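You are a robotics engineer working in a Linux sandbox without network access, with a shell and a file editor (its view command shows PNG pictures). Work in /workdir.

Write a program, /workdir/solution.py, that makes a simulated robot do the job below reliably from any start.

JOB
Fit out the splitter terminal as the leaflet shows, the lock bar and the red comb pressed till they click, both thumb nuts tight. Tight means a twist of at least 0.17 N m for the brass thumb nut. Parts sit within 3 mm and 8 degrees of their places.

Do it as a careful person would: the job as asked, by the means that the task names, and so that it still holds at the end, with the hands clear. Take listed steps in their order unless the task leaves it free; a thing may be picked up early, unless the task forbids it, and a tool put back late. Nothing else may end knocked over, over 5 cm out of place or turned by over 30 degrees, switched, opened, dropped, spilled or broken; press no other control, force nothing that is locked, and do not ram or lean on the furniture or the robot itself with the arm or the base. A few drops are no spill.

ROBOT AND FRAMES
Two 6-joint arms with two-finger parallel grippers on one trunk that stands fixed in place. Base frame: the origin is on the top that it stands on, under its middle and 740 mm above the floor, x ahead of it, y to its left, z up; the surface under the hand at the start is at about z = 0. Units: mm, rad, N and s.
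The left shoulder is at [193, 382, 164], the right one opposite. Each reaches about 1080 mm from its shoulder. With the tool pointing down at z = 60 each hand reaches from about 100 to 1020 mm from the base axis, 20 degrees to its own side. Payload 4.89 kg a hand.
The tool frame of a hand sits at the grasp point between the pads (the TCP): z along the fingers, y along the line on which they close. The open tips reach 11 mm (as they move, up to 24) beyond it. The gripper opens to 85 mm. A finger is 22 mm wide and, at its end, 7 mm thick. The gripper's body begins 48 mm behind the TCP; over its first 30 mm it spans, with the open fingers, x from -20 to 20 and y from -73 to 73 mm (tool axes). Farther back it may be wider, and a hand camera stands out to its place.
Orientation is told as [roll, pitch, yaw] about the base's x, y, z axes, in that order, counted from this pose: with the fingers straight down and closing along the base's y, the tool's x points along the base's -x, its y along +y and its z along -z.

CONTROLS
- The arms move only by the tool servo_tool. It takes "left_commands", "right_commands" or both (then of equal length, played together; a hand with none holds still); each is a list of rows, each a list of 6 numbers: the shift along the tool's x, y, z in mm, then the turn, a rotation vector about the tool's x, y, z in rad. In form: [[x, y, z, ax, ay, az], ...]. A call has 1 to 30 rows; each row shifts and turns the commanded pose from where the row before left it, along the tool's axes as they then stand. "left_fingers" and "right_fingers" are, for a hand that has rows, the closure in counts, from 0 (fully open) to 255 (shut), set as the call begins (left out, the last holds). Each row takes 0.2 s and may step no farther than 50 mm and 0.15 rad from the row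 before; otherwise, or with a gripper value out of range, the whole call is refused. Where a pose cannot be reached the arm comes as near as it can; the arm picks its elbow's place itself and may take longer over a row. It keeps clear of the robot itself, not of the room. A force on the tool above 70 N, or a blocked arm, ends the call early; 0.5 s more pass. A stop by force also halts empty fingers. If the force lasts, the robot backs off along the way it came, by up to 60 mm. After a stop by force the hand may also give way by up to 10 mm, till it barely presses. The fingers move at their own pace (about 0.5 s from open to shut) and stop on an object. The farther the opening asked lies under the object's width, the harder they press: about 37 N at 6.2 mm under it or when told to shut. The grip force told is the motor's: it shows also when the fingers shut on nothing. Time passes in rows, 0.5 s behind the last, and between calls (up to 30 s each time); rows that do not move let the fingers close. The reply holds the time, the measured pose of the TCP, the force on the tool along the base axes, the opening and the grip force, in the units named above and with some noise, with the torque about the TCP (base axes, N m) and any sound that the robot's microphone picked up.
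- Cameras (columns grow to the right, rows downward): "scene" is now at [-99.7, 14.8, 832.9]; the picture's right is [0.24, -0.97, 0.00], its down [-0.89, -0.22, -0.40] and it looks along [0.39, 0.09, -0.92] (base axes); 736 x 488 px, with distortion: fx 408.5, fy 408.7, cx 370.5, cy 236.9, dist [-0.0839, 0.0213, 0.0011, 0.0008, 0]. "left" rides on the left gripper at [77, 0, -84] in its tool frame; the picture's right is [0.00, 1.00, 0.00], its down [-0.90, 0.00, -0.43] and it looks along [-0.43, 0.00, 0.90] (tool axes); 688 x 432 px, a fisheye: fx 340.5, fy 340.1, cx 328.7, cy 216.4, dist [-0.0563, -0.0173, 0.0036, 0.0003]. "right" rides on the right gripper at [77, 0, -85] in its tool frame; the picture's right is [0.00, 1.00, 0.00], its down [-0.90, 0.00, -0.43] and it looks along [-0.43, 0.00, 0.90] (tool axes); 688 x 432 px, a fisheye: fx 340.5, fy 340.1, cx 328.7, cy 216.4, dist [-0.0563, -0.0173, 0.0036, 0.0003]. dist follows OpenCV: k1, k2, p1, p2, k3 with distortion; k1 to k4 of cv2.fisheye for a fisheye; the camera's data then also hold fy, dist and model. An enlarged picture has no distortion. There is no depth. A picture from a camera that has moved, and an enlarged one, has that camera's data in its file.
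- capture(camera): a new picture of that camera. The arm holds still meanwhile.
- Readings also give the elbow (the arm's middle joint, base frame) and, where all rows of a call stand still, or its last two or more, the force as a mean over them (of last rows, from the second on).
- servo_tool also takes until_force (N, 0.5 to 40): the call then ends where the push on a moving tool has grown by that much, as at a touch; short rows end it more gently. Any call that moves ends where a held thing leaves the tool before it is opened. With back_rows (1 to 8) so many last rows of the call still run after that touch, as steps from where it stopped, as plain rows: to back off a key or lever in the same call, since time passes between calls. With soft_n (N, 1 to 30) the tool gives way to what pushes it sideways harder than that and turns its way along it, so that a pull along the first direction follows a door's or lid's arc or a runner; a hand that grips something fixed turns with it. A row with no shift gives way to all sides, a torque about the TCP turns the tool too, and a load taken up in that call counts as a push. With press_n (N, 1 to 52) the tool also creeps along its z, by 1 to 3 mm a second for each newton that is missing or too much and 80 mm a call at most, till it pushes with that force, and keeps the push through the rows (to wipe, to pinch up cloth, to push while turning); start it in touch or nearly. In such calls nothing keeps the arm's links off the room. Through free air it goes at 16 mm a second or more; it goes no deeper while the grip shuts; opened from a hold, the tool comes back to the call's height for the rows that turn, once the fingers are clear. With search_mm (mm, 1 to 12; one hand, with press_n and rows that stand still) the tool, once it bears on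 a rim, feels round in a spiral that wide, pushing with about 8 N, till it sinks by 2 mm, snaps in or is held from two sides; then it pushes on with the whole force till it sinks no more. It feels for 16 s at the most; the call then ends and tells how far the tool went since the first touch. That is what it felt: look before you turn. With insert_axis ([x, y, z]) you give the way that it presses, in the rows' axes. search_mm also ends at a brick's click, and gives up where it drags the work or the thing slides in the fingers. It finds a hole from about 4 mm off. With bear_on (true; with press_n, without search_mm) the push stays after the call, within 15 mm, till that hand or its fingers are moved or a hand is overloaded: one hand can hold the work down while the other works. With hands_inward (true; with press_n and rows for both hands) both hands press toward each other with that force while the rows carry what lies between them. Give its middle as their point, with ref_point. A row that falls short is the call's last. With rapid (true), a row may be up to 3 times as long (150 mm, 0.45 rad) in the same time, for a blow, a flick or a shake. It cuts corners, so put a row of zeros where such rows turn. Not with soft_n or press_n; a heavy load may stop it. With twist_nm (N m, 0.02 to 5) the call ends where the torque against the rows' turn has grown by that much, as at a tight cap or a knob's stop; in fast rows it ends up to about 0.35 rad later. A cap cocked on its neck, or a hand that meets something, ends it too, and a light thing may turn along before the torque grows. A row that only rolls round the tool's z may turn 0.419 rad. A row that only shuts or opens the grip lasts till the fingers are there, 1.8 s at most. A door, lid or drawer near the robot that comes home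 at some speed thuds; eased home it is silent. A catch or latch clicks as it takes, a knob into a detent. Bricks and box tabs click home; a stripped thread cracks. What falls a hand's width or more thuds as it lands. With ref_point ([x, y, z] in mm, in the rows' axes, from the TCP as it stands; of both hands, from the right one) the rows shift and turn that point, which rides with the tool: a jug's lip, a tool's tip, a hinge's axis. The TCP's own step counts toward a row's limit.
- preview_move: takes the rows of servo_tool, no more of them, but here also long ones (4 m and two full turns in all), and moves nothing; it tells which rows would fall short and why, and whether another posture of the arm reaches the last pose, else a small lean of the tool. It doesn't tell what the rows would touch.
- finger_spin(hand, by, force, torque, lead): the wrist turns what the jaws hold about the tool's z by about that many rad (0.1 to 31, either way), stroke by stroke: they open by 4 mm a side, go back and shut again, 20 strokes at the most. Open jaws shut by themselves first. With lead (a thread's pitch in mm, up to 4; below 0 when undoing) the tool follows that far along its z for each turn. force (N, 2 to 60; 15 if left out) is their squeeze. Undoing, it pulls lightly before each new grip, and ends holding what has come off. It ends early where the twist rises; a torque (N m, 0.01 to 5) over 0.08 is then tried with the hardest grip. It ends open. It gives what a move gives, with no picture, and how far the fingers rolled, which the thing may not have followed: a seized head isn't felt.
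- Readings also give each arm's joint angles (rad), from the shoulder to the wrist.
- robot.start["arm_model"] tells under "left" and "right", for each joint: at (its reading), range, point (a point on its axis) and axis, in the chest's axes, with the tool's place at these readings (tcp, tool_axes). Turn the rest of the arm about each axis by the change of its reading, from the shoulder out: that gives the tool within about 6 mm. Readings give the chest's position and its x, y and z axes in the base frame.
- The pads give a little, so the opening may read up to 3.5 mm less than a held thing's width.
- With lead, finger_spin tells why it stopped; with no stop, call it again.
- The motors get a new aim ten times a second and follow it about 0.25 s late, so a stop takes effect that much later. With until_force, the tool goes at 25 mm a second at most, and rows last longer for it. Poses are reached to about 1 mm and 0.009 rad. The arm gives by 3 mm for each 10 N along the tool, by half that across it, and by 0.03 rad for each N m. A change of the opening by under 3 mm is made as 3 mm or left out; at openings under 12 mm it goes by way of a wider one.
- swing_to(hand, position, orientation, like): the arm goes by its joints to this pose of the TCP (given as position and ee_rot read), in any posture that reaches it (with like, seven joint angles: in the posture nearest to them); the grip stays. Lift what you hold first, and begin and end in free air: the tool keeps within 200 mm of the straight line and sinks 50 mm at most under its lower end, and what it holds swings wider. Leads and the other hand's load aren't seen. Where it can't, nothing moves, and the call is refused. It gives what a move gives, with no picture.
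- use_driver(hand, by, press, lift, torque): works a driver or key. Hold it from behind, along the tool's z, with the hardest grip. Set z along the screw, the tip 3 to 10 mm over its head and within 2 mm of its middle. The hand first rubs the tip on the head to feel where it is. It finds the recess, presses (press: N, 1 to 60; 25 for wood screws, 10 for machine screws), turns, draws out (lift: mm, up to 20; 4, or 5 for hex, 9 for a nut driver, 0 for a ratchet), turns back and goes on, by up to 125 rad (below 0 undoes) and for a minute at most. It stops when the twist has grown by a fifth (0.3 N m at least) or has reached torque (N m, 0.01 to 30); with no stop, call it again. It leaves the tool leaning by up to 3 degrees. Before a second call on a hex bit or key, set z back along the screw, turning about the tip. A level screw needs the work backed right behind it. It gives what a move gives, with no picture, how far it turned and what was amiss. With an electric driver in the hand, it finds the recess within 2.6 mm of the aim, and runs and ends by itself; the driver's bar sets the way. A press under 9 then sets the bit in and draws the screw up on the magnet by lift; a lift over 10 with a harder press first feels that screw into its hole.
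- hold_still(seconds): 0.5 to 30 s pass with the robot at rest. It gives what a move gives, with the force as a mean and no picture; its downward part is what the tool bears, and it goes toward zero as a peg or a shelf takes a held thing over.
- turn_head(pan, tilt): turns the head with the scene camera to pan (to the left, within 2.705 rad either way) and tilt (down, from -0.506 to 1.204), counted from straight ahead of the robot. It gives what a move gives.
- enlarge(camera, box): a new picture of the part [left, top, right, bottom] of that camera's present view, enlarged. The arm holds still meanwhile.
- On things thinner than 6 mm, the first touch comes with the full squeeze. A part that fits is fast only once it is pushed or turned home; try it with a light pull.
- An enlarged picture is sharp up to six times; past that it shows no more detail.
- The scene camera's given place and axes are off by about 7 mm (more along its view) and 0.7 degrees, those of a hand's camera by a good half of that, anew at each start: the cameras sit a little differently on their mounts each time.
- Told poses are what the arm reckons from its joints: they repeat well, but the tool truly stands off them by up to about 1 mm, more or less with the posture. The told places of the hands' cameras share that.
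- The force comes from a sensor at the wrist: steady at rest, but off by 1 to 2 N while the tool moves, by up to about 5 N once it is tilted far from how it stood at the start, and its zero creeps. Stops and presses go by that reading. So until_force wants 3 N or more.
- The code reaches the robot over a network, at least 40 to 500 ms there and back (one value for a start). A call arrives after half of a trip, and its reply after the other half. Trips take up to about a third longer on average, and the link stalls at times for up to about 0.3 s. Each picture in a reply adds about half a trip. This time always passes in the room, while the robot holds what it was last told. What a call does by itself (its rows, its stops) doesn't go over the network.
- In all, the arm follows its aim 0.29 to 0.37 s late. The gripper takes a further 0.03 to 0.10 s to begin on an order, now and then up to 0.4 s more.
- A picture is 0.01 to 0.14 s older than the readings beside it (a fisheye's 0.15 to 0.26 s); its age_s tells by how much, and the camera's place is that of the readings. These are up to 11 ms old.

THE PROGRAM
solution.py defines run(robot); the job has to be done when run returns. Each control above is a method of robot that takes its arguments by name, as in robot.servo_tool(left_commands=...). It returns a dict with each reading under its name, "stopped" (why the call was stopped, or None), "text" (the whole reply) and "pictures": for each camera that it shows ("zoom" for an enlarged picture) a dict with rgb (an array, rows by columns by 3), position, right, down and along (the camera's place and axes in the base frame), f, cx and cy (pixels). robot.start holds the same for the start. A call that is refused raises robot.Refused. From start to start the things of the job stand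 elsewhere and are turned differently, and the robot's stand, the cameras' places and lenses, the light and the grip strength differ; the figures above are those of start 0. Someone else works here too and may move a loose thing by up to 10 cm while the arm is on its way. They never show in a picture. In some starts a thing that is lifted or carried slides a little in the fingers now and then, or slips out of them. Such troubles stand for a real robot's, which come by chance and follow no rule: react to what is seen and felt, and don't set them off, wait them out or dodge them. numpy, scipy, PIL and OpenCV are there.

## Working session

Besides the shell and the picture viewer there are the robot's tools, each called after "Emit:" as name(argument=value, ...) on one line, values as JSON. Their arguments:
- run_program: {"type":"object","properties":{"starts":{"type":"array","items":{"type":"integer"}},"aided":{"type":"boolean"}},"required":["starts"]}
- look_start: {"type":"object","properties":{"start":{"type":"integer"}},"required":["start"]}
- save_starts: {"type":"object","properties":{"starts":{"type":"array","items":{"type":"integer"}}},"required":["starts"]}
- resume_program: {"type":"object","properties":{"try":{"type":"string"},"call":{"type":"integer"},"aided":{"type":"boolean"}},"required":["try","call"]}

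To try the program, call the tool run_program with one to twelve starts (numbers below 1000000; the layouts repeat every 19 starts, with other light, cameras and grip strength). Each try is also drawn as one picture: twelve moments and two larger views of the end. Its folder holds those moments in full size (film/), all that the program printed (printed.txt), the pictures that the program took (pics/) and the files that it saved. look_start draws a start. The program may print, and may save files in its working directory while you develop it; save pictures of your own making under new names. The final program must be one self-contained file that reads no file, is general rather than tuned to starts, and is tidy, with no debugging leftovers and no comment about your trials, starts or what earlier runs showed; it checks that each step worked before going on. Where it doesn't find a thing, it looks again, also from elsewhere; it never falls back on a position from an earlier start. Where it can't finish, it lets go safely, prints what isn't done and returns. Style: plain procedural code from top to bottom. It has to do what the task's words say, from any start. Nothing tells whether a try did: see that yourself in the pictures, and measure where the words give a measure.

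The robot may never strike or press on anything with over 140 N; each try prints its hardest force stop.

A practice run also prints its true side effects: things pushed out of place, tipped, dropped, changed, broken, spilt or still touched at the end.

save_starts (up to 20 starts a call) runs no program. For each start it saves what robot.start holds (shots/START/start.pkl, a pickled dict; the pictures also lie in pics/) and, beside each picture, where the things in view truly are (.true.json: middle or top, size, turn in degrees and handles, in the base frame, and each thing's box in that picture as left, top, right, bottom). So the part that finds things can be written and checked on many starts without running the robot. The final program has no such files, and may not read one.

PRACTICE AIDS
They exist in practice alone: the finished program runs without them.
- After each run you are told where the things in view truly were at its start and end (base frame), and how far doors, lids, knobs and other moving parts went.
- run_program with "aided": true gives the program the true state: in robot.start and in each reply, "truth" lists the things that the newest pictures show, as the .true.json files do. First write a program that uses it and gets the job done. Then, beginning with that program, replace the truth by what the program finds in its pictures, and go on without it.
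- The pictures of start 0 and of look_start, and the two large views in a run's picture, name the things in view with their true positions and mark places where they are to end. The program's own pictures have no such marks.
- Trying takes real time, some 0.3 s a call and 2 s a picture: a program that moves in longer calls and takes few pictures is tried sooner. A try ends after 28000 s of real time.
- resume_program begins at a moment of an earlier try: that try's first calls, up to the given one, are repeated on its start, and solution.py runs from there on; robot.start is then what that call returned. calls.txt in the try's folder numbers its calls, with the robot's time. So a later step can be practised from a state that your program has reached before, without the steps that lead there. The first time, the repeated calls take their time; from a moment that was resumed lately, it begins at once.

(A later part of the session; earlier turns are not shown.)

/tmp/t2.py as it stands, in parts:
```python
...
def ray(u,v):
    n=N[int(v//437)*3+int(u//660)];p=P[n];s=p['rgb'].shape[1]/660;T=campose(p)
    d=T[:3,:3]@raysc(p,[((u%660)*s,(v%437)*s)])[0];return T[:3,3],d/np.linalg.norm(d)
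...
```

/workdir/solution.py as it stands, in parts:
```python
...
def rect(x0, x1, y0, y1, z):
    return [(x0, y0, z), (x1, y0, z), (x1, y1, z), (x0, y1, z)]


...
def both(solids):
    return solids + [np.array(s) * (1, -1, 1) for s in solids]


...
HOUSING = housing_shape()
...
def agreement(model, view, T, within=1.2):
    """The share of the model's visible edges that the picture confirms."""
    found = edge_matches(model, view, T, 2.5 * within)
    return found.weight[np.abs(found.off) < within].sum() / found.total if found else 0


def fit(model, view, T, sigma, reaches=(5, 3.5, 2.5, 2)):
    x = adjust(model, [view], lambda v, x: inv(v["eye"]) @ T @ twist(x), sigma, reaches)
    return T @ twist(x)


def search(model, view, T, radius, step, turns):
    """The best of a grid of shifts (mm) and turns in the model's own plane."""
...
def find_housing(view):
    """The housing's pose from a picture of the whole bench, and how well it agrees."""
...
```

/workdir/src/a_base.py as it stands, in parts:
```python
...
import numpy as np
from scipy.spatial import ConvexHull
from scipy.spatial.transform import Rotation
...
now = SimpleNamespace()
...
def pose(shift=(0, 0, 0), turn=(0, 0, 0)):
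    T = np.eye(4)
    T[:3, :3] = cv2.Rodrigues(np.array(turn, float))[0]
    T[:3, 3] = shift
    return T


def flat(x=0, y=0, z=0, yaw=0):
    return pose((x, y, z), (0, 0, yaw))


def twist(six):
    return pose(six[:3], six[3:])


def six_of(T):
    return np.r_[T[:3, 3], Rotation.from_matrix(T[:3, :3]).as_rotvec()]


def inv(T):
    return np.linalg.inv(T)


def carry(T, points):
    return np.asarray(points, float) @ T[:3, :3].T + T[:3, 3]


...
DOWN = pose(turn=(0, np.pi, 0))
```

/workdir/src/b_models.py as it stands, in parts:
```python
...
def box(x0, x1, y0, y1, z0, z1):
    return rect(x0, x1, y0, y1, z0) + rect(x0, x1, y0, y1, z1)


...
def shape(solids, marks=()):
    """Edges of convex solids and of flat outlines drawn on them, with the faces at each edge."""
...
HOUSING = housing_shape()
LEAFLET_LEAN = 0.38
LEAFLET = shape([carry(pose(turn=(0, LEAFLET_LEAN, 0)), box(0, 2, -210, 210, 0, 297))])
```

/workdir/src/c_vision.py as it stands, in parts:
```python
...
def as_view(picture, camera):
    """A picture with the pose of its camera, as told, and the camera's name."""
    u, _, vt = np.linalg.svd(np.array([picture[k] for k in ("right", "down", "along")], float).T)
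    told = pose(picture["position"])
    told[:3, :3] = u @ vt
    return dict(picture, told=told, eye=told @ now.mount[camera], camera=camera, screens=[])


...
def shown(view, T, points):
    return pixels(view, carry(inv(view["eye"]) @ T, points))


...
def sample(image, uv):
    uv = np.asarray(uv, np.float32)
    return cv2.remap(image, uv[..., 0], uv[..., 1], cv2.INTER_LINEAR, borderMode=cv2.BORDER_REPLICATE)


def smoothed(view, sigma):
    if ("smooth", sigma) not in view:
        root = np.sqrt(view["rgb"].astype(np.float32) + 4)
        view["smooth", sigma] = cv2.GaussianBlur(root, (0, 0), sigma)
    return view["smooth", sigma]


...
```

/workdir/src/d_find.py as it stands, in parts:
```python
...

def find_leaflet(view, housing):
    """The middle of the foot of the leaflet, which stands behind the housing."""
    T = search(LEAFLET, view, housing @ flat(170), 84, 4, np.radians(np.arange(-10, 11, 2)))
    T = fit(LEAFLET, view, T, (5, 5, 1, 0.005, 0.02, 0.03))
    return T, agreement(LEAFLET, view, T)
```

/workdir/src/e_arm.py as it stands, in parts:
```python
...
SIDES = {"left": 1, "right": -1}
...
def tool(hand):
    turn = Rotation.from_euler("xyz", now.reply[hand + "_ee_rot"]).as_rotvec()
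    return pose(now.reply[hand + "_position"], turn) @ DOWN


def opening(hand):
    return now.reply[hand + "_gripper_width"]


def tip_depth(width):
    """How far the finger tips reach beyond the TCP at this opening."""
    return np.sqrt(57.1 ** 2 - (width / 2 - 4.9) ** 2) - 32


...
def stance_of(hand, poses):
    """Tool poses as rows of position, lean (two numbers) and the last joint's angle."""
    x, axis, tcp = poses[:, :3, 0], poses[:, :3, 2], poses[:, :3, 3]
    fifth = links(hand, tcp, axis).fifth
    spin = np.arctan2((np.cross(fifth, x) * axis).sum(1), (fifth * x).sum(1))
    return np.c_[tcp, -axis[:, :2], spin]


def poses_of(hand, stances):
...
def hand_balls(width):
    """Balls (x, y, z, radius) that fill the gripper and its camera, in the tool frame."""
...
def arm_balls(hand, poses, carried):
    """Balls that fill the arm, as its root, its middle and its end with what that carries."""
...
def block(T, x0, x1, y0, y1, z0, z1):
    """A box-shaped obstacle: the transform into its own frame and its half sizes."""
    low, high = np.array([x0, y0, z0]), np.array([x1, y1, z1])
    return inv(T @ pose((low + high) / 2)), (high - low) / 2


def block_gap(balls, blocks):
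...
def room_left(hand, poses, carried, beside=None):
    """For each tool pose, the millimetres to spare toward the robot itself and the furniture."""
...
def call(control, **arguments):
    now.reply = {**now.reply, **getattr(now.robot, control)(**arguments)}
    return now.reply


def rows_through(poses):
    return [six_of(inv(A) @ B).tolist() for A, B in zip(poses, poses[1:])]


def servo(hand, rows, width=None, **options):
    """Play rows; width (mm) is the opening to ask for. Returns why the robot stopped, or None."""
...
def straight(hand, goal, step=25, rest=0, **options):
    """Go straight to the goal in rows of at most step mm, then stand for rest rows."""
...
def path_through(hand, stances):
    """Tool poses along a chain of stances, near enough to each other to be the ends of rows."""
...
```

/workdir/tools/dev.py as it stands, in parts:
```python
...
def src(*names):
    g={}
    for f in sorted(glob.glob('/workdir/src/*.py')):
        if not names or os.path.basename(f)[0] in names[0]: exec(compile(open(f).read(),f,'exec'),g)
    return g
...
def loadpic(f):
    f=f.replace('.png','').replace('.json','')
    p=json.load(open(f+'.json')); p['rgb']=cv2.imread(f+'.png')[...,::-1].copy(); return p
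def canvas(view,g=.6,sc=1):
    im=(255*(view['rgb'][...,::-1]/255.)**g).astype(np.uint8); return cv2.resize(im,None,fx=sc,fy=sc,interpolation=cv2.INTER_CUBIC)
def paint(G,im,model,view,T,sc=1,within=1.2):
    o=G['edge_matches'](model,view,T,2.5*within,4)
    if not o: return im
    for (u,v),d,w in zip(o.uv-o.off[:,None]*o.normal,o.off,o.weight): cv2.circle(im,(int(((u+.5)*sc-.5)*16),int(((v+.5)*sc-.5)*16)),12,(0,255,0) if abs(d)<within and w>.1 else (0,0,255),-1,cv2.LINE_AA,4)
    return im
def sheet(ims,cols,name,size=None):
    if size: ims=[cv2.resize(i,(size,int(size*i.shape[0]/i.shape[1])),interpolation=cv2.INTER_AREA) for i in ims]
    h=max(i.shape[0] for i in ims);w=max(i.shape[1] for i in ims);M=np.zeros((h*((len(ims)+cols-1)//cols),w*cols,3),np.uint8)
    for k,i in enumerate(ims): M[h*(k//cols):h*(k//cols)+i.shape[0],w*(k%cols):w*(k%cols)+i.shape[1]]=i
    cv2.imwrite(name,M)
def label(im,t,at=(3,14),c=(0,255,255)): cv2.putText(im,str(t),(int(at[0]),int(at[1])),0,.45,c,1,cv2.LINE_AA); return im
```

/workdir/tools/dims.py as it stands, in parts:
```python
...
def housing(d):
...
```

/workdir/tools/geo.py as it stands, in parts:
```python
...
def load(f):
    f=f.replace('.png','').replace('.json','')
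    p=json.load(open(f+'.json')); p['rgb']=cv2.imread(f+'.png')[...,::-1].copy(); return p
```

View /workdir/v/a.png

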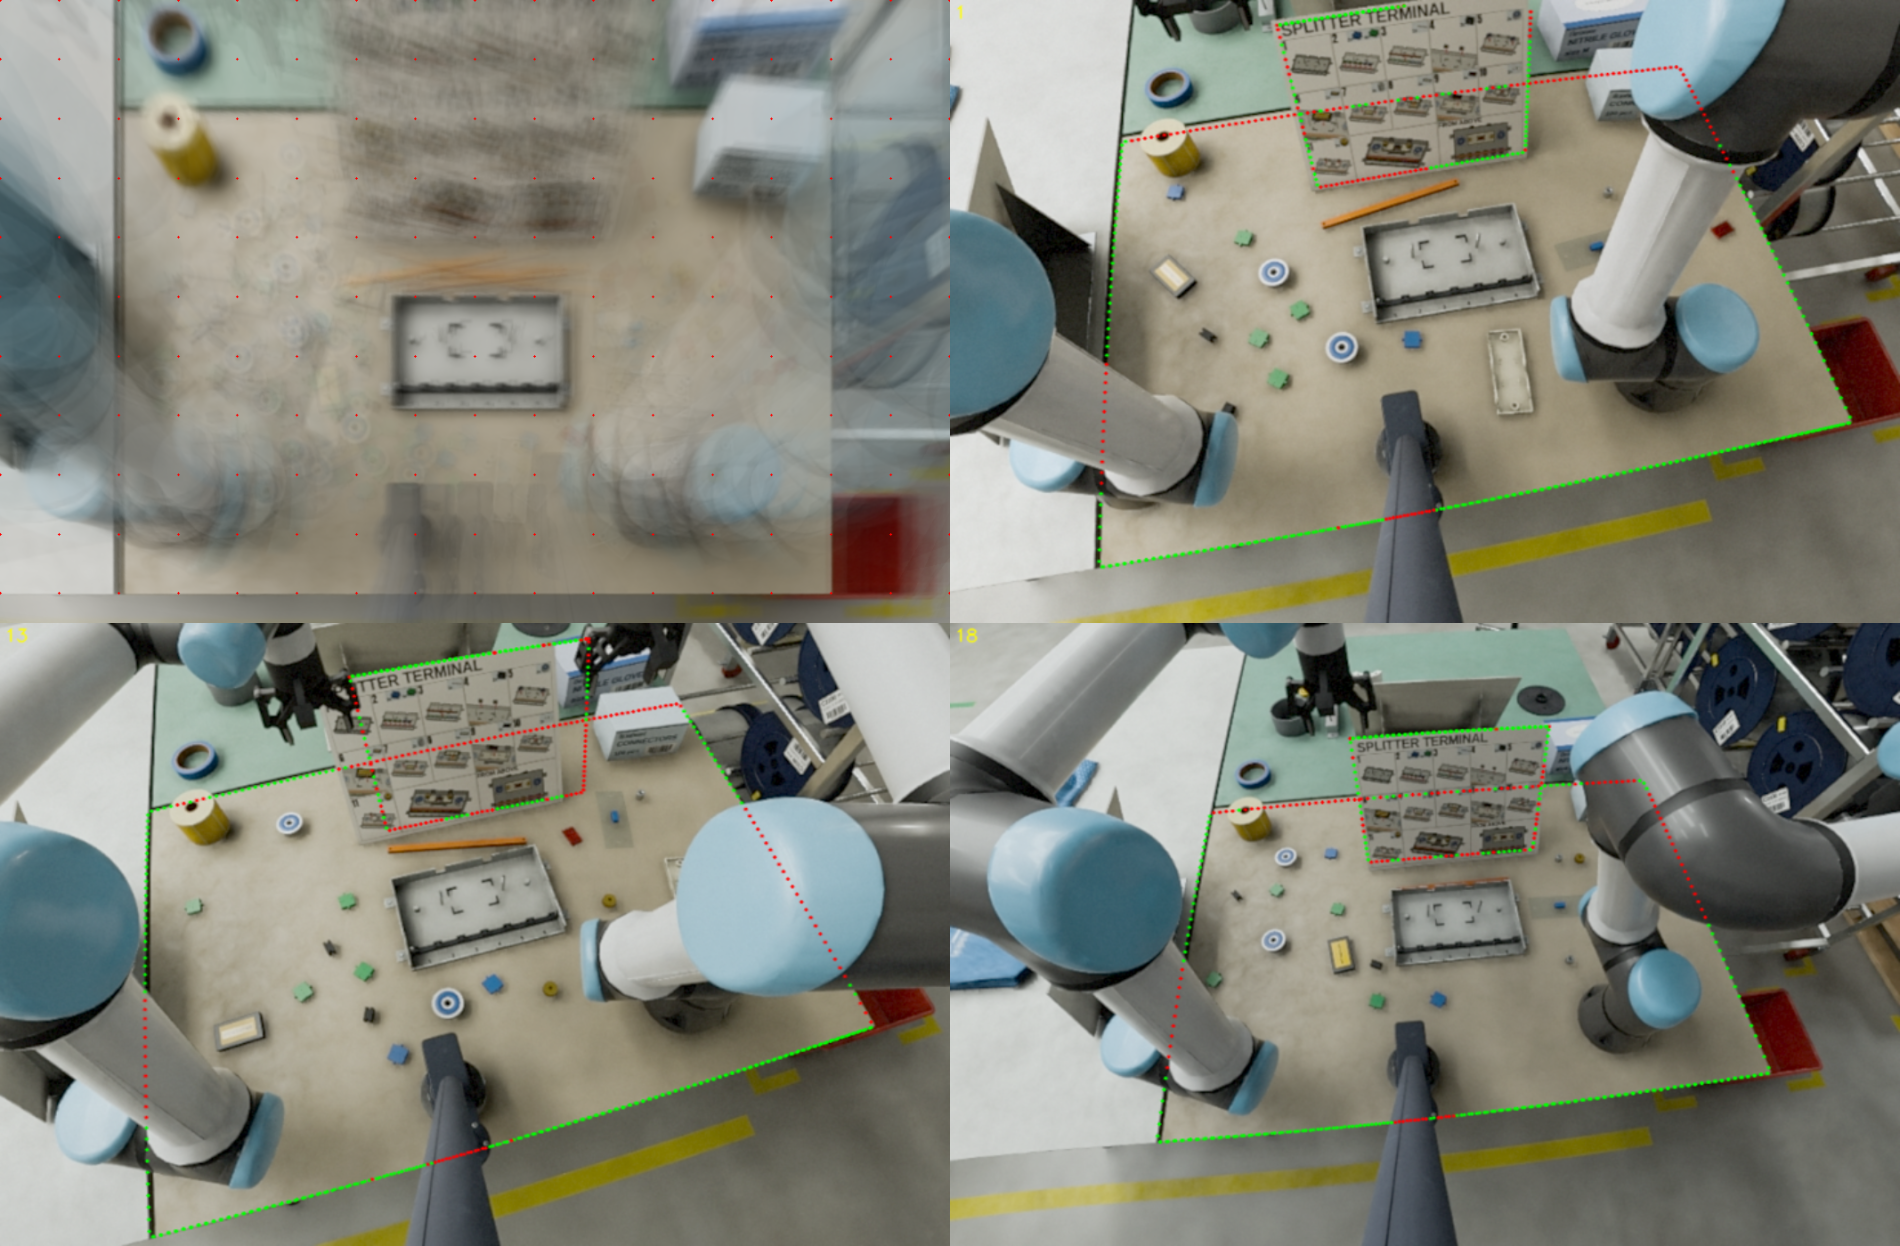

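```bash
cd /workdir; cat >> /tmp/t2.py <<'E'
for u,v in((880,1454),(950,1590),(1022,1705)):
    o,d=ray(u,v);print(o+d*(358-o[1])/d[1])
for u,v in((1578,1013),(1563,1130),(1553,1265)):
    o,d=ray(u,v);print(o+d*(-58-o[1])/d[1])
E
python /tmp/t2.py | tail -6
python - <<'E'
s=open('/workdir/src/d_find.py').read()
s=s[:s.index('def find_leaflet')]+'''def find_leaflet(view, housing):
    """The middle of the foot of the leaflet behind the housing, found by its white margin."""
    def margin(out):
        foot = [(0, y, -out) for y in np.linspace(-195, 195, 20)]
        sides = [(0, y * (210 + out), z) for y in (-1, 1) for z in np.linspace(10, 80, 10)]
        return carry(LEAFLET_LEAN, foot + sides)

    colour = np.log(smoothed(view, 1.3) ** 2 + 4)
    blueness = colour[..., 2] - colour[..., 0]
    shifts = np.array([(x, y, 0) for x in range(110, 240, 2) for y in range(-90, 91, 3)])
    best = (None, 0)
    for yaw in np.radians(np.arange(-9, 10)):
        inner, outer = (sample(blueness, shown(view, housing, carry(flat(yaw=yaw), margin(out)) + shifts[:, None]))
                        for out in (-4, 4))
        score = np.clip((inner - outer) / 0.12, -1, 1).mean(1)
        best = max(best, (housing @ flat(*shifts[score.argmax()], yaw), score.max()), key=lambda found: found[1])
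    return best
'''
open('/workdir/src/d_find.py','w').write(s)
s=open('/workdir/src/b_models.py').read()
s=s[:s.index('LEAFLET_LEAN')]+'LEAFLET_LEAN = pose(turn=(0, 0.35, 0))\n'
open('/workdir/src/b_models.py','w').write(s)
E
cat > /tmp/t1.py <<'E'
import sys;sys.path.insert(0,'tools')
from dev import *
G=src('abcd');globals().update(G)
now.mount={c:np.eye(4) for c in('left','right','scene')}
HL=pickle.load(open('meas/HL.pk','rb'));ims=[]
m=shape([carry(LEAFLET_LEAN,box(0,2,-210,210,0,305))])
for s in HL:
    S=pickle.load(open(f'shots/{s}/start.pkl','rb'));v=as_view(S['pictures']['scene'],'scene');H,L=HL[s]
    t=time.time();T,a=find_leaflet(v,H);HL[s]=(H,T)
    k=np.array([1,1,1,57.3,57.3,57.3]);print(s,(six_of(inv(H)@T)*k)[[0,1,5]].round(),'%.2f %.1fs'%(a,time.time()-t))
    ims.append(label(paint(G,canvas(v),m,v,T)[:250,180:560].copy(),s))
sheet(ims[:20],5,'v/a.png');pickle.dump(HL,open('meas/HL.pk','wb'))
E
python /tmp/t1.py
```

```text
[447. 358.   4.]
[531. 358. 152.]
[600. 358. 268.]
[459. -58.   1.]
[467. -58. 116.]
[486. -58. 226.]
0 [212.  27.  -3.] 0.60 0.6s
1 [180.  12.   1.] 0.75 0.5s
2 [152.  12.   8.] 0.63 0.5s
3 [134. -21.   8.] 0.60 0.5s
4 [230.  -9.  -6.] 0.49 0.5s
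5 [146. -39.  -1.] 0.55 0.5s
6 [174.  -0.   0.] 0.53 0.5s
7 [144. -27.   9.] 0.64 0.5s
8 [172. -39.  -2.] 0.69 0.5s
9 [162.  15.  -0.] 0.58 0.5s
10 [150.  27.   9.] 0.61 0.5s
11 [176.  -9.   1.] 0.64 0.5s
12 [176.   0.  -0.] 0.70 0.5s
13 [170. -24.  -1.] 0.73 0.5s
14 [222. -12.  -4.] 0.53 0.5s
15 [174. -12.   1.] 0.61 0.5s
16 [176.  15.  -1.] 0.72 0.5s
17 [174. -21.  -0.] 0.65 0.5s
18 [146. -21.   2.] 0.56 0.5s
19 [160.  30.   3.] 0.52 0.5s
20 [152.   6.   9.] 0.65 0.5s
37 [146. -21.   2.] 0.60 0.5s
38 [118.  27.   6.] 0.52 0.5s
```

View /workdir/v/a.png

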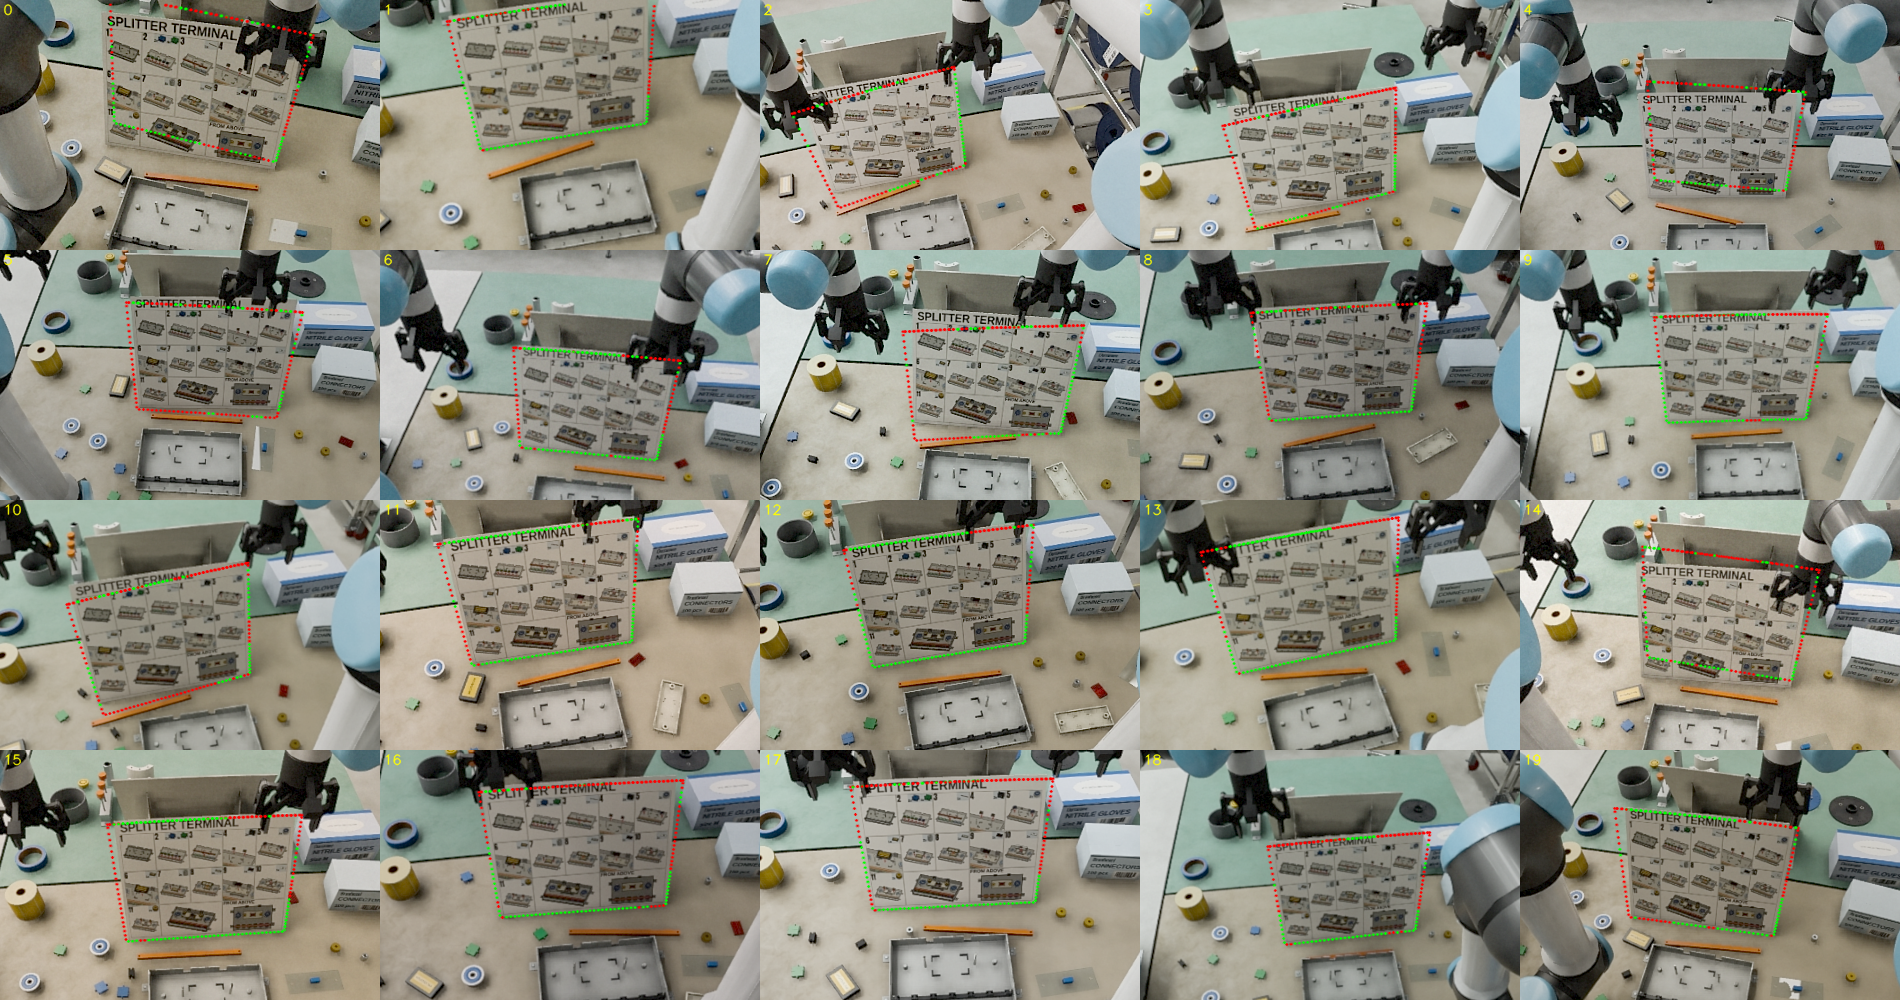

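```bash
cd /workdir; cat >> src/e_arm.py <<'E'


def route(hand, goal, carried, beside=None):
    """Free poses from where the hand is to the goal, above all that lies on the bench, or None."""
    def spare(poses):
        low = block_gap(arm_balls(hand, poses, carried)[0][2], now.low_ground)
        return np.minimum(room_left(hand, poses, carried, beside), low)

    ends = np.array([tool(hand), goal])
    first, last = stance_of(hand, ends)
    least = min(0, spare(ends).min()) - 1
    dice = np.random.default_rng(0)
    for attempt in range(250):
        shares = [(), (0.5,), (0, 1), (0.3, 0.7)][attempt and attempt % 3 + 1]
        vias = np.array([first + share * (last - first) for share in shares]).reshape(-1, 6)
        size = min(25 + 3 * attempt, 180)
        vias[:, :3] += dice.normal((0, 0, 0.6), 0.5, (len(vias), 3)) * size
        vias[:, 3:] *= dice.uniform(0.3, 1.1, (len(vias), 3)) ** (attempt > 10)
        stances = np.vstack([first, vias, last])
        if spare(poses_of(hand, stances)).min() > least:
            path = path_through(hand, stances)
            if spare(path).min() > least:
                return path
    return None


def carried_by(hand):
    return hand_balls(opening(hand))


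def travel(hand, goal, width=None):
    """Go to the goal by a free way. Returns whether the hand got there."""
    for _ in range(3):
        path = route(hand, goal, carried_by(hand))
        if path is None or servo(hand, rows_through(path), width):
            return False
        miss = six_of(inv(goal) @ tool(hand))
        if np.linalg.norm(miss[:3]) < 8 and np.linalg.norm(miss[3:]) < 0.04:
            return True
    return False


def rest_pose(hand):
    """High up, with the shoulder turned away from the work."""
    return flat(150, 170 * SIDES[hand], 560, -0.8 * SIDES[hand]) @ DOWN


def rest(hand):
    return np.linalg.norm(tool(hand)[:3, 3] - rest_pose(hand)[:3, 3]) < 15 or travel(hand, rest_pose(hand))
E
cat > src/f_look.py <<'E'

# ---------------------------------------------------------------- looking

def finger_screen(width):
    tip, y = tip_depth(width), width / 2
    return shape(both([
        box(-12, 12, y - 0.5, y + 8.5, tip - 40, tip + 1),
        rect(-13, 13, y + 3, y + 15, tip - 5) + rect(-20, 20, y - 2, y + 34, tip - 50) + rect(-20, 20, 0, 73, -70)]))


def snap(camera, place=None, corners=None):
    """A new picture: the whole one, or enlarged to the corners (points in the frame of place)."""
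    if place is None:
        view = now.wide[camera] = as_view(call("capture", camera=camera)["pictures"][camera], camera)
    else:
        wide = now.wide[camera]
        told = tool(camera) @ now.on_tool[camera] if camera in SIDES else wide["told"]
        uv = shown(dict(wide, eye=told @ now.mount[camera]), place, corners)
        size = np.array(wide["rgb"].shape[1::-1])
        low = np.clip(uv.min(0), 0, size - 40)
        high = np.clip(uv.max(0), low + 40, size)
        reply = call("enlarge", camera=camera, box=[int(v) for v in (*low, *high)])
        view = as_view(reply["pictures"]["zoom"], camera)
    if camera in SIDES:
        view["screens"] = [(finger_screen(opening(camera)), tool(camera))]
    return view


def set_furniture(leaflet=None):
    """What the arms keep away from. The bench's fixtures stand at fixed places round the housing."""
    H = now.housing
    now.furniture = [block(H, 400, 1200, -900, 900, 0, 320),        # the bench opposite
                     block(H, -500, 400, 636, 1200, 0, 280),        # the neighbour's bench
                     block(H, -15, 1200, -1400, -695, -50, 830),    # the reel rack
                     block(H, 250, 345, 433, 528, 0, 84),           # the roll of labels
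                     block(H, 238, 400, -565, -350, 0, 115)]        # the box of connectors
    if leaflet is None:
        now.furniture.append(block(H @ flat(125) @ LEAFLET_LEAN, 0, 120, -280, 280, 0, 310))
    else:
        now.furniture += [block(leaflet @ LEAFLET_LEAN, 0, 10, -211, 211, 0, 315),
                          block(leaflet, 70, 195, -211, 211, 0, 170)]
    now.low_ground = [block(H, -900, 900, -900, 900, -50, 26), block(H, -118, 68, -142, 142, 0, 34),
                      block(H, -8, 8, -66, 66, 0, 56)]


def sight_housing(view, reach):
    """The housing as this picture has it, looked for within reach mm of where it is thought to be."""
    T = search(HOUSING, view, now.housing, reach, 1.5, (-0.02, 0, 0.02))
    T = fit(HOUSING, view, T, (6, 6, 8, 0.012, 0.012, 0.02), (10, 7, 5, 3.5, 2.5, 2))
    return T if agreement(HOUSING, view, T) > 0.4 else None


def calibrate(hand):
    """Find how the hand's camera sits on its mount, from the housing seen from several sides."""
    sights = []
    for yaw, pitch in ((-0.9, 0), (0, 0.35), (0.9, 0), (0, -0.05), (-0.5, 0.2), (0.5, 0.2)):
        goal = now.housing @ flat(-30, 0, 0, yaw - 0.5 * SIDES[hand]) @ pose((0, 0, 150), (0, pitch, 0)) @ DOWN
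        if len(sights) < 4 and room_left(hand, goal, hand_balls(85))[0] > 0 and travel(hand, goal, 85):
            straight(hand, goal, rest=2)
            view = snap(hand, now.housing, box(-115, 65, -140, 140, 0, 30))
            seen = sight_housing(view, 27)
            if seen is not None:
                sights.append((view["told"], inv(view["eye"]) @ seen))
    if len(sights) < 3:
        return False

    def misfit(x):
        H = now.housing @ twist(x[6:])
        errors = [six_of(inv(H) @ told @ twist(x[:6]) @ seen) / np.repeat((0.3, 0.002), 3) for told, seen in sights]
        return np.r_[np.ravel(errors), x[:6] / np.repeat((5, 0.01), 3), six_of(H)[2:5] / (0.4, 0.001, 0.001)]

    solved = least_squares(misfit, np.zeros(12), x_scale=np.tile(np.repeat((1, 0.003), 3), 2), loss="soft_l1")
    now.mount[hand], now.housing = twist(solved.x[:6]), now.housing @ twist(solved.x[6:])
    print(hand, solved.x[:6] * np.repeat((1, 1000), 3), six_of(now.housing) * np.repeat((1, 1000), 3), np.abs(solved.fun).max().round(1))  # DEV
    return True
E
sed -i 's/^from scipy.spatial import ConvexHull/from scipy.optimize import least_squares\nfrom scipy.spatial import ConvexHull/' src/a_base.py
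cat > exp.py <<'E'
import pickle
def keep(v,tag): pickle.dump({k:x for k,x in v.items() if not isinstance(k,tuple)},open(tag+'.pkl','wb'))
def run(robot):
    np.set_printoptions(precision=2,suppress=True,linewidth=170)
    now.robot=robot;now.reply=robot.start;now.mount={c:np.eye(4) for c in('left','right','scene')}
    now.wide={c:as_view(robot.start['pictures'][c],c) for c in now.mount}
    now.on_tool={h:inv(tool(h))@now.wide[h]['told'] for h in SIDES}
    now.housing,a=find_housing(now.wide['scene']);set_furniture()
    for h in SIDES: straight(h,pose((0,0,370-tool(h)[2,3]))@tool(h),40)
    print(rest('left'),calibrate('right'),rest('right'),calibrate('left'))
    H=now.housing
    for k,(x,y,yaw) in enumerate(((120,330,-.3),(-130,250,-1.5),(-20,420,0))):
        g=H@flat(x,y,220,yaw)@DOWN
        if room_left('left',g,hand_balls(85))[0]>0 and travel('left',g): keep(snap('left'),f'left{k}')
    print(rest('left'))
    for k,(x,y,yaw) in enumerate(((120,-330,.3),(-130,-200,1.5))):
        g=H@flat(x,y,220,yaw)@DOWN
        if room_left('right',g,hand_balls(85))[0]>0 and travel('right',g): keep(snap('right'),f'right{k}')
    print(rest('right'))
    call('turn_head',pan=0,tilt=1.2);keep(snap('scene'),'wide')
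    v=snap('scene',H,box(-120,260,-290,290,0,30));T=sight_housing(v,30)
    now.mount['scene']=inv(v['told'])@H@inv(T)@v['told'];v['eye']=v['told']@now.mount['scene'];keep(v,'mid')
    print('scene',six_of(now.mount['scene'])*np.repeat((1,1000),3))
    for k,(x,y) in enumerate(itertools.product((-170,160),(-340,0,340))): keep(snap('scene',H,box(x-190,x+190,y-250,y+250,0,20)),f'tile{k}')
    pickle.dump((H,now.mount,now.reply['time_s']),open('state.pk','wb'))
E
cat src/*.py exp.py > solution.py
```

```text
(no output)
```

Emit:
run_program(starts=[0,18])

```text
start 0: the program ran to its end; ended at 78 s after 47 calls; force stops 0; side effects: none; picture: runs/012_start0/film.png
truly, at the start (base frame, mm): black splitter block middle [367.0, 321.0, 7.0], turned 76.0 degrees; green duplex adapter middle [204.0, 509.0, 5.0], turned 152.0 degrees; green duplex adapter middle [169.0, 364.0, 5.0], turned 51.0 degrees; green duplex adapter middle [121.0, 235.0, 5.0], turned 17.0 degrees; green duplex adapter middle [266.0, 648.0, 5.0], turned -1.0 degrees; blue duplex adapter middle [304.0, 584.0, 5.0], turned -170.0 degrees; blue duplex adapter middle [118.0, 39.0, 5.0], turned 71.0 degrees; routing drum middle [399.0, 438.0, 10.0], turned -151.0 degrees; cable grommet middle [9.0, 201.0, 8.0], turned 78.0 degrees; tray spacer middle [472.0, -168.0, 9.0], turned -99.0 degrees; routing drum middle [467.0, 550.0, 10.0], turned 18.0 degrees; cable grommet middle [254.0, 320.0, 8.0], turned 130.0 degrees; tray spacer middle [216.0, -224.0, 9.0], turned -40.0 degrees; cream splice cassette middle [80.0, -146.0, 6.0], turned -85.0 degrees; clear cassette cover middle [307.0, -137.0, 8.0], turned -87.0 degrees; orange lock bar middle [387.0, 110.0, 5.0],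 turned -84.0 degrees
truly, at the end (base frame, mm): black splitter block middle [367.0, 321.0, 7.0], turned 76.0 degrees; green duplex adapter middle [204.0, 509.0, 5.0], turned 152.0 degrees; green duplex adapter middle [169.0, 364.0, 5.0], turned 51.0 degrees; green duplex adapter middle [121.0, 235.0, 5.0], turned 17.0 degrees; green duplex adapter middle [266.0, 648.0, 5.0], turned -1.0 degrees; blue duplex adapter middle [304.0, 584.0, 5.0], turned -170.0 degrees; blue duplex adapter middle [118.0, 39.0, 5.0], turned 71.0 degrees; routing drum middle [399.0, 438.0, 10.0], turned -151.0 degrees; cable grommet middle [9.0, 201.0, 8.0], turned 78.0 degrees; tray spacer middle [472.0, -168.0, 9.0], turned -99.0 degrees; routing drum middle [467.0, 550.0, 10.0], turned 18.0 degrees; cable grommet middle [254.0, 320.0, 8.0], turned 130.0 degrees; tray spacer middle [216.0, -224.0, 9.0], turned -40.0 degrees; cream splice cassette middle [80.0, -146.0, 6.0], turned -85.0 degrees; clear cassette cover middle [307.0, -137.0, 8.0], turned -87.0 degrees; orange lock bar middle [387.0, 110.0, 5.0], turned -84.0 degrees
right [ 1.37  0.48  6.54 -4.74  1.18 -0.86] [284.72 131.34   0.2    0.35   0.88  -1.43] 1.3
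left [-3.21 -3.44 -3.96  5.16 -8.71 -0.86] [285.47 130.08   0.04  -0.32   0.33   1.06] 0.9
True True True True
True
True
scene [-2.35  7.38 -5.43  0.97  0.77  2.73]

start 18: the program ran to its end; ended at 89 s after 53 calls; force stops 0; side effects: none; picture: runs/012_start18/film.png
truly, at the start (base frame, mm): black splitter block middle [257.0, 136.0, 7.0], turned -171.0 degrees; green duplex adapter middle [146.0, 64.0, 5.0], turned -20.0 degrees; green duplex adapter middle [440.0, 288.0, 5.0], turned 138.0 degrees; green duplex adapter middle [373.0, 143.0, 5.0], turned -20.0 degrees; green duplex adapter middle [226.0, 411.0, 5.0], turned -40.0 degrees; blue duplex adapter middle [534.0, 160.0, 5.0], turned 170.0 degrees; blue duplex adapter middle [137.0, -62.0, 5.0], turned -124.0 degrees; routing drum middle [526.0, 267.0, 10.0], turned 156.0 degrees; cable grommet middle [226.0, 61.0, 8.0], turned 64.0 degrees; tray spacer middle [464.0, -400.0, 9.0], turned -160.0 degrees; routing drum middle [301.0, 282.0, 10.0], turned 52.0 degrees; cable grommet middle [431.0, 381.0, 8.0], turned -141.0 degrees; tray spacer middle [194.0, -357.0, 9.0], turned 77.0 degrees; cream splice cassette middle [230.0, -528.0, 6.0], turned 35.0 degrees; clear cassette cover middle [332.0, -369.0, 8.0], turned -92.0 degrees; orange lock bar middle [411.0, -129.0, 5.0], turned -89.0 degrees
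truly, at the end (base frame, mm): black splitter block middle [257.0, 136.0, 7.0], turned -171.0 degrees; green duplex adapter middle [146.0, 64.0, 5.0], turned -20.0 degrees; green duplex adapter middle [440.0, 288.0, 5.0], turned 138.0 degrees; green duplex adapter middle [373.0, 143.0, 5.0], turned -20.0 degrees; green duplex adapter middle [226.0, 411.0, 5.0], turned -40.0 degrees; blue duplex adapter middle [534.0, 160.0, 5.0], turned 170.0 degrees; blue duplex adapter middle [137.0, -62.0, 5.0], turned -124.0 degrees; routing drum middle [526.0, 267.0, 10.0], turned 156.0 degrees; cable grommet middle [226.0, 61.0, 8.0], turned 64.0 degrees; tray spacer middle [464.0, -400.0, 9.0], turned -160.0 degrees; routing drum middle [301.0, 282.0, 10.0], turned 52.0 degrees; cable grommet middle [431.0, 381.0, 8.0], turned -141.0 degrees; tray spacer middle [194.0, -357.0, 9.0], turned 77.0 degrees; cream splice cassette middle [230.0, -528.0, 6.0], turned 35.0 degrees; clear cassette cover middle [332.0, -369.0, 8.0], turned -92.0 degrees; orange lock bar middle [411.0, -129.0, 5.0], turned -89.0 degrees
left [-5.55  5.78  0.65 -1.21 -5.14 -2.7 ] [ 334.6  -119.86    0.04   -0.02   -0.03    2.35] 1.2
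True False True True
True
True
scene [  8.56  12.84  -1.98  11.99   0.16 -13.24]
```

```bash
cd /workdir; cut -c1-150 runs/012_start18/calls.txt | head -24; ls runs/012_start18/ runs/012_start18/pics | head -60
```

```text
1 2.5 s servo_tool
2 3.6 s servo_tool
3 6.7 s servo_tool
4 13.7 s servo_tool
5 15.0 s servo_tool
6 15.1 s enlarge
7 18.8 s servo_tool
8 20.1 s servo_tool
9 20.2 s enlarge
10 23.9 s servo_tool
11 25.2 s servo_tool
12 25.3 s enlarge
13 29.1 s servo_tool
14 30.4 s servo_tool
15 30.4 s enlarge
16 33.6 s servo_tool
17 34.9 s servo_tool
18 35.0 s enlarge
19 38.8 s servo_tool
20 40.1 s servo_tool
21 40.1 s enlarge
22 44.3 s servo_tool
23 47.8 s servo_tool
24 49.1 s servo_tool
runs/012_start18/:
calls.txt
film
film.png
left0.pkl
left1.pkl
left2.pkl
mid.pkl
pics
printed.txt
right0.pkl
solution.py
state.pk
tile0.pkl
tile1.pkl
tile2.pkl
tile3.pkl
tile4.pkl
tile5.pkl
wide.pkl

runs/012_start18/pics:
000_left.json
000_left.png
000_right.json
000_right.png
000_scene.json
000_scene.png
008_zoom.json
008_zoom.png
012_zoom.json
012_zoom.png
016_zoom.json
016_zoom.png
020_zoom.json
020_zoom.png
024_zoom.json
024_zoom.png
028_zoom.json
028_zoom.png
033_zoom.json
033_zoom.png
037_zoom.json
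037_zoom.png
041_zoom.json
041_zoom.png
045_zoom.json
045_zoom.png
048_left.json
048_left.png
050_left.json
050_left.png
053_left.json
053_left.png
057_right.json
057_right.png
060_scene.json
060_scene.png
061_zoom.json
061_zoom.png
```

```bash
cd /workdir; cat > /tmp/t1.py <<'E'
import sys;sys.path.insert(0,'tools')
from dev import *
G=src('abcdef');globals().update(G)
now.mount={c:np.eye(4) for c in('left','right','scene')}
HL=pickle.load(open('meas/HL.pk','rb'));ims=[]
S=pickle.load(open(f'shots/18/start.pkl','rb'));now.reply=S;ot=inv(tool('right'))@as_view(S['pictures']['right'],'right')['told']
for n in (8,12,16,20,24,28):
    v=as_view(loadpic(f'runs/012_start18/pics/{n:03d}_zoom'),'right');v['screens']=[(finger_screen(85),v['told']@inv(ot))]
    t=time.time();T0=search(HOUSING,v,HL[18][0],27,1.5,(-.02,0,.02));t1=time.time()
    T=fit(HOUSING,v,T0,(6,6,8,.012,.012,.02),(10,7,5,3.5,2.5,2));print(v['f'],six_of(T0),six_of(T),agreement(HOUSING,v,T),t1-t,time.time()-t1)
    ims.append(paint(G,canvas(v),HOUSING,v,T))
sheet(ims,3,'v/a.png',640)
E
python /tmp/t1.py
```

```text
353.6 [ 328.79 -131.7    -0.7     0.      0.      0.01] [ 328.61 -133.07    2.83   -0.      0.02    0.  ] 0.3495568181613833 1.0970754623413086 0.19787812232971191
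389.3 [ 334.37 -134.58   -0.7     0.      0.     -0.01] [ 334.7  -134.07    2.34    0.      0.02    0.  ] 0.3813652399445037 0.7110810279846191 0.1895737648010254
497.7 [ 337.43 -128.61   -0.7     0.      0.     -0.01] [ 337.23 -129.12    0.94   -0.      0.02    0.  ] 0.31052030205393105 1.0208501815795898 0.19753074645996094
344.3 [ 332.87 -134.57   -0.7     0.      0.     -0.01] [ 332.61 -135.01    0.62   -0.     -0.01   -0.  ] 0.31730936881473615 0.8660542964935303 0.196122407913208
502.5 [ 331.77 -130.17   -0.7     0.      0.      0.01] [ 331.55 -129.81    2.43   -0.02    0.02    0.  ] 0.35240402052797326 0.8152694702148438 0.1818394660949707
393.9 [ 334.8  -133.14   -0.7     0.      0.      0.01] [ 335.58 -132.25    1.3    -0.01   -0.01    0.01] 0.3256869493413318 0.7937757968902588 0.2140827178955078
```

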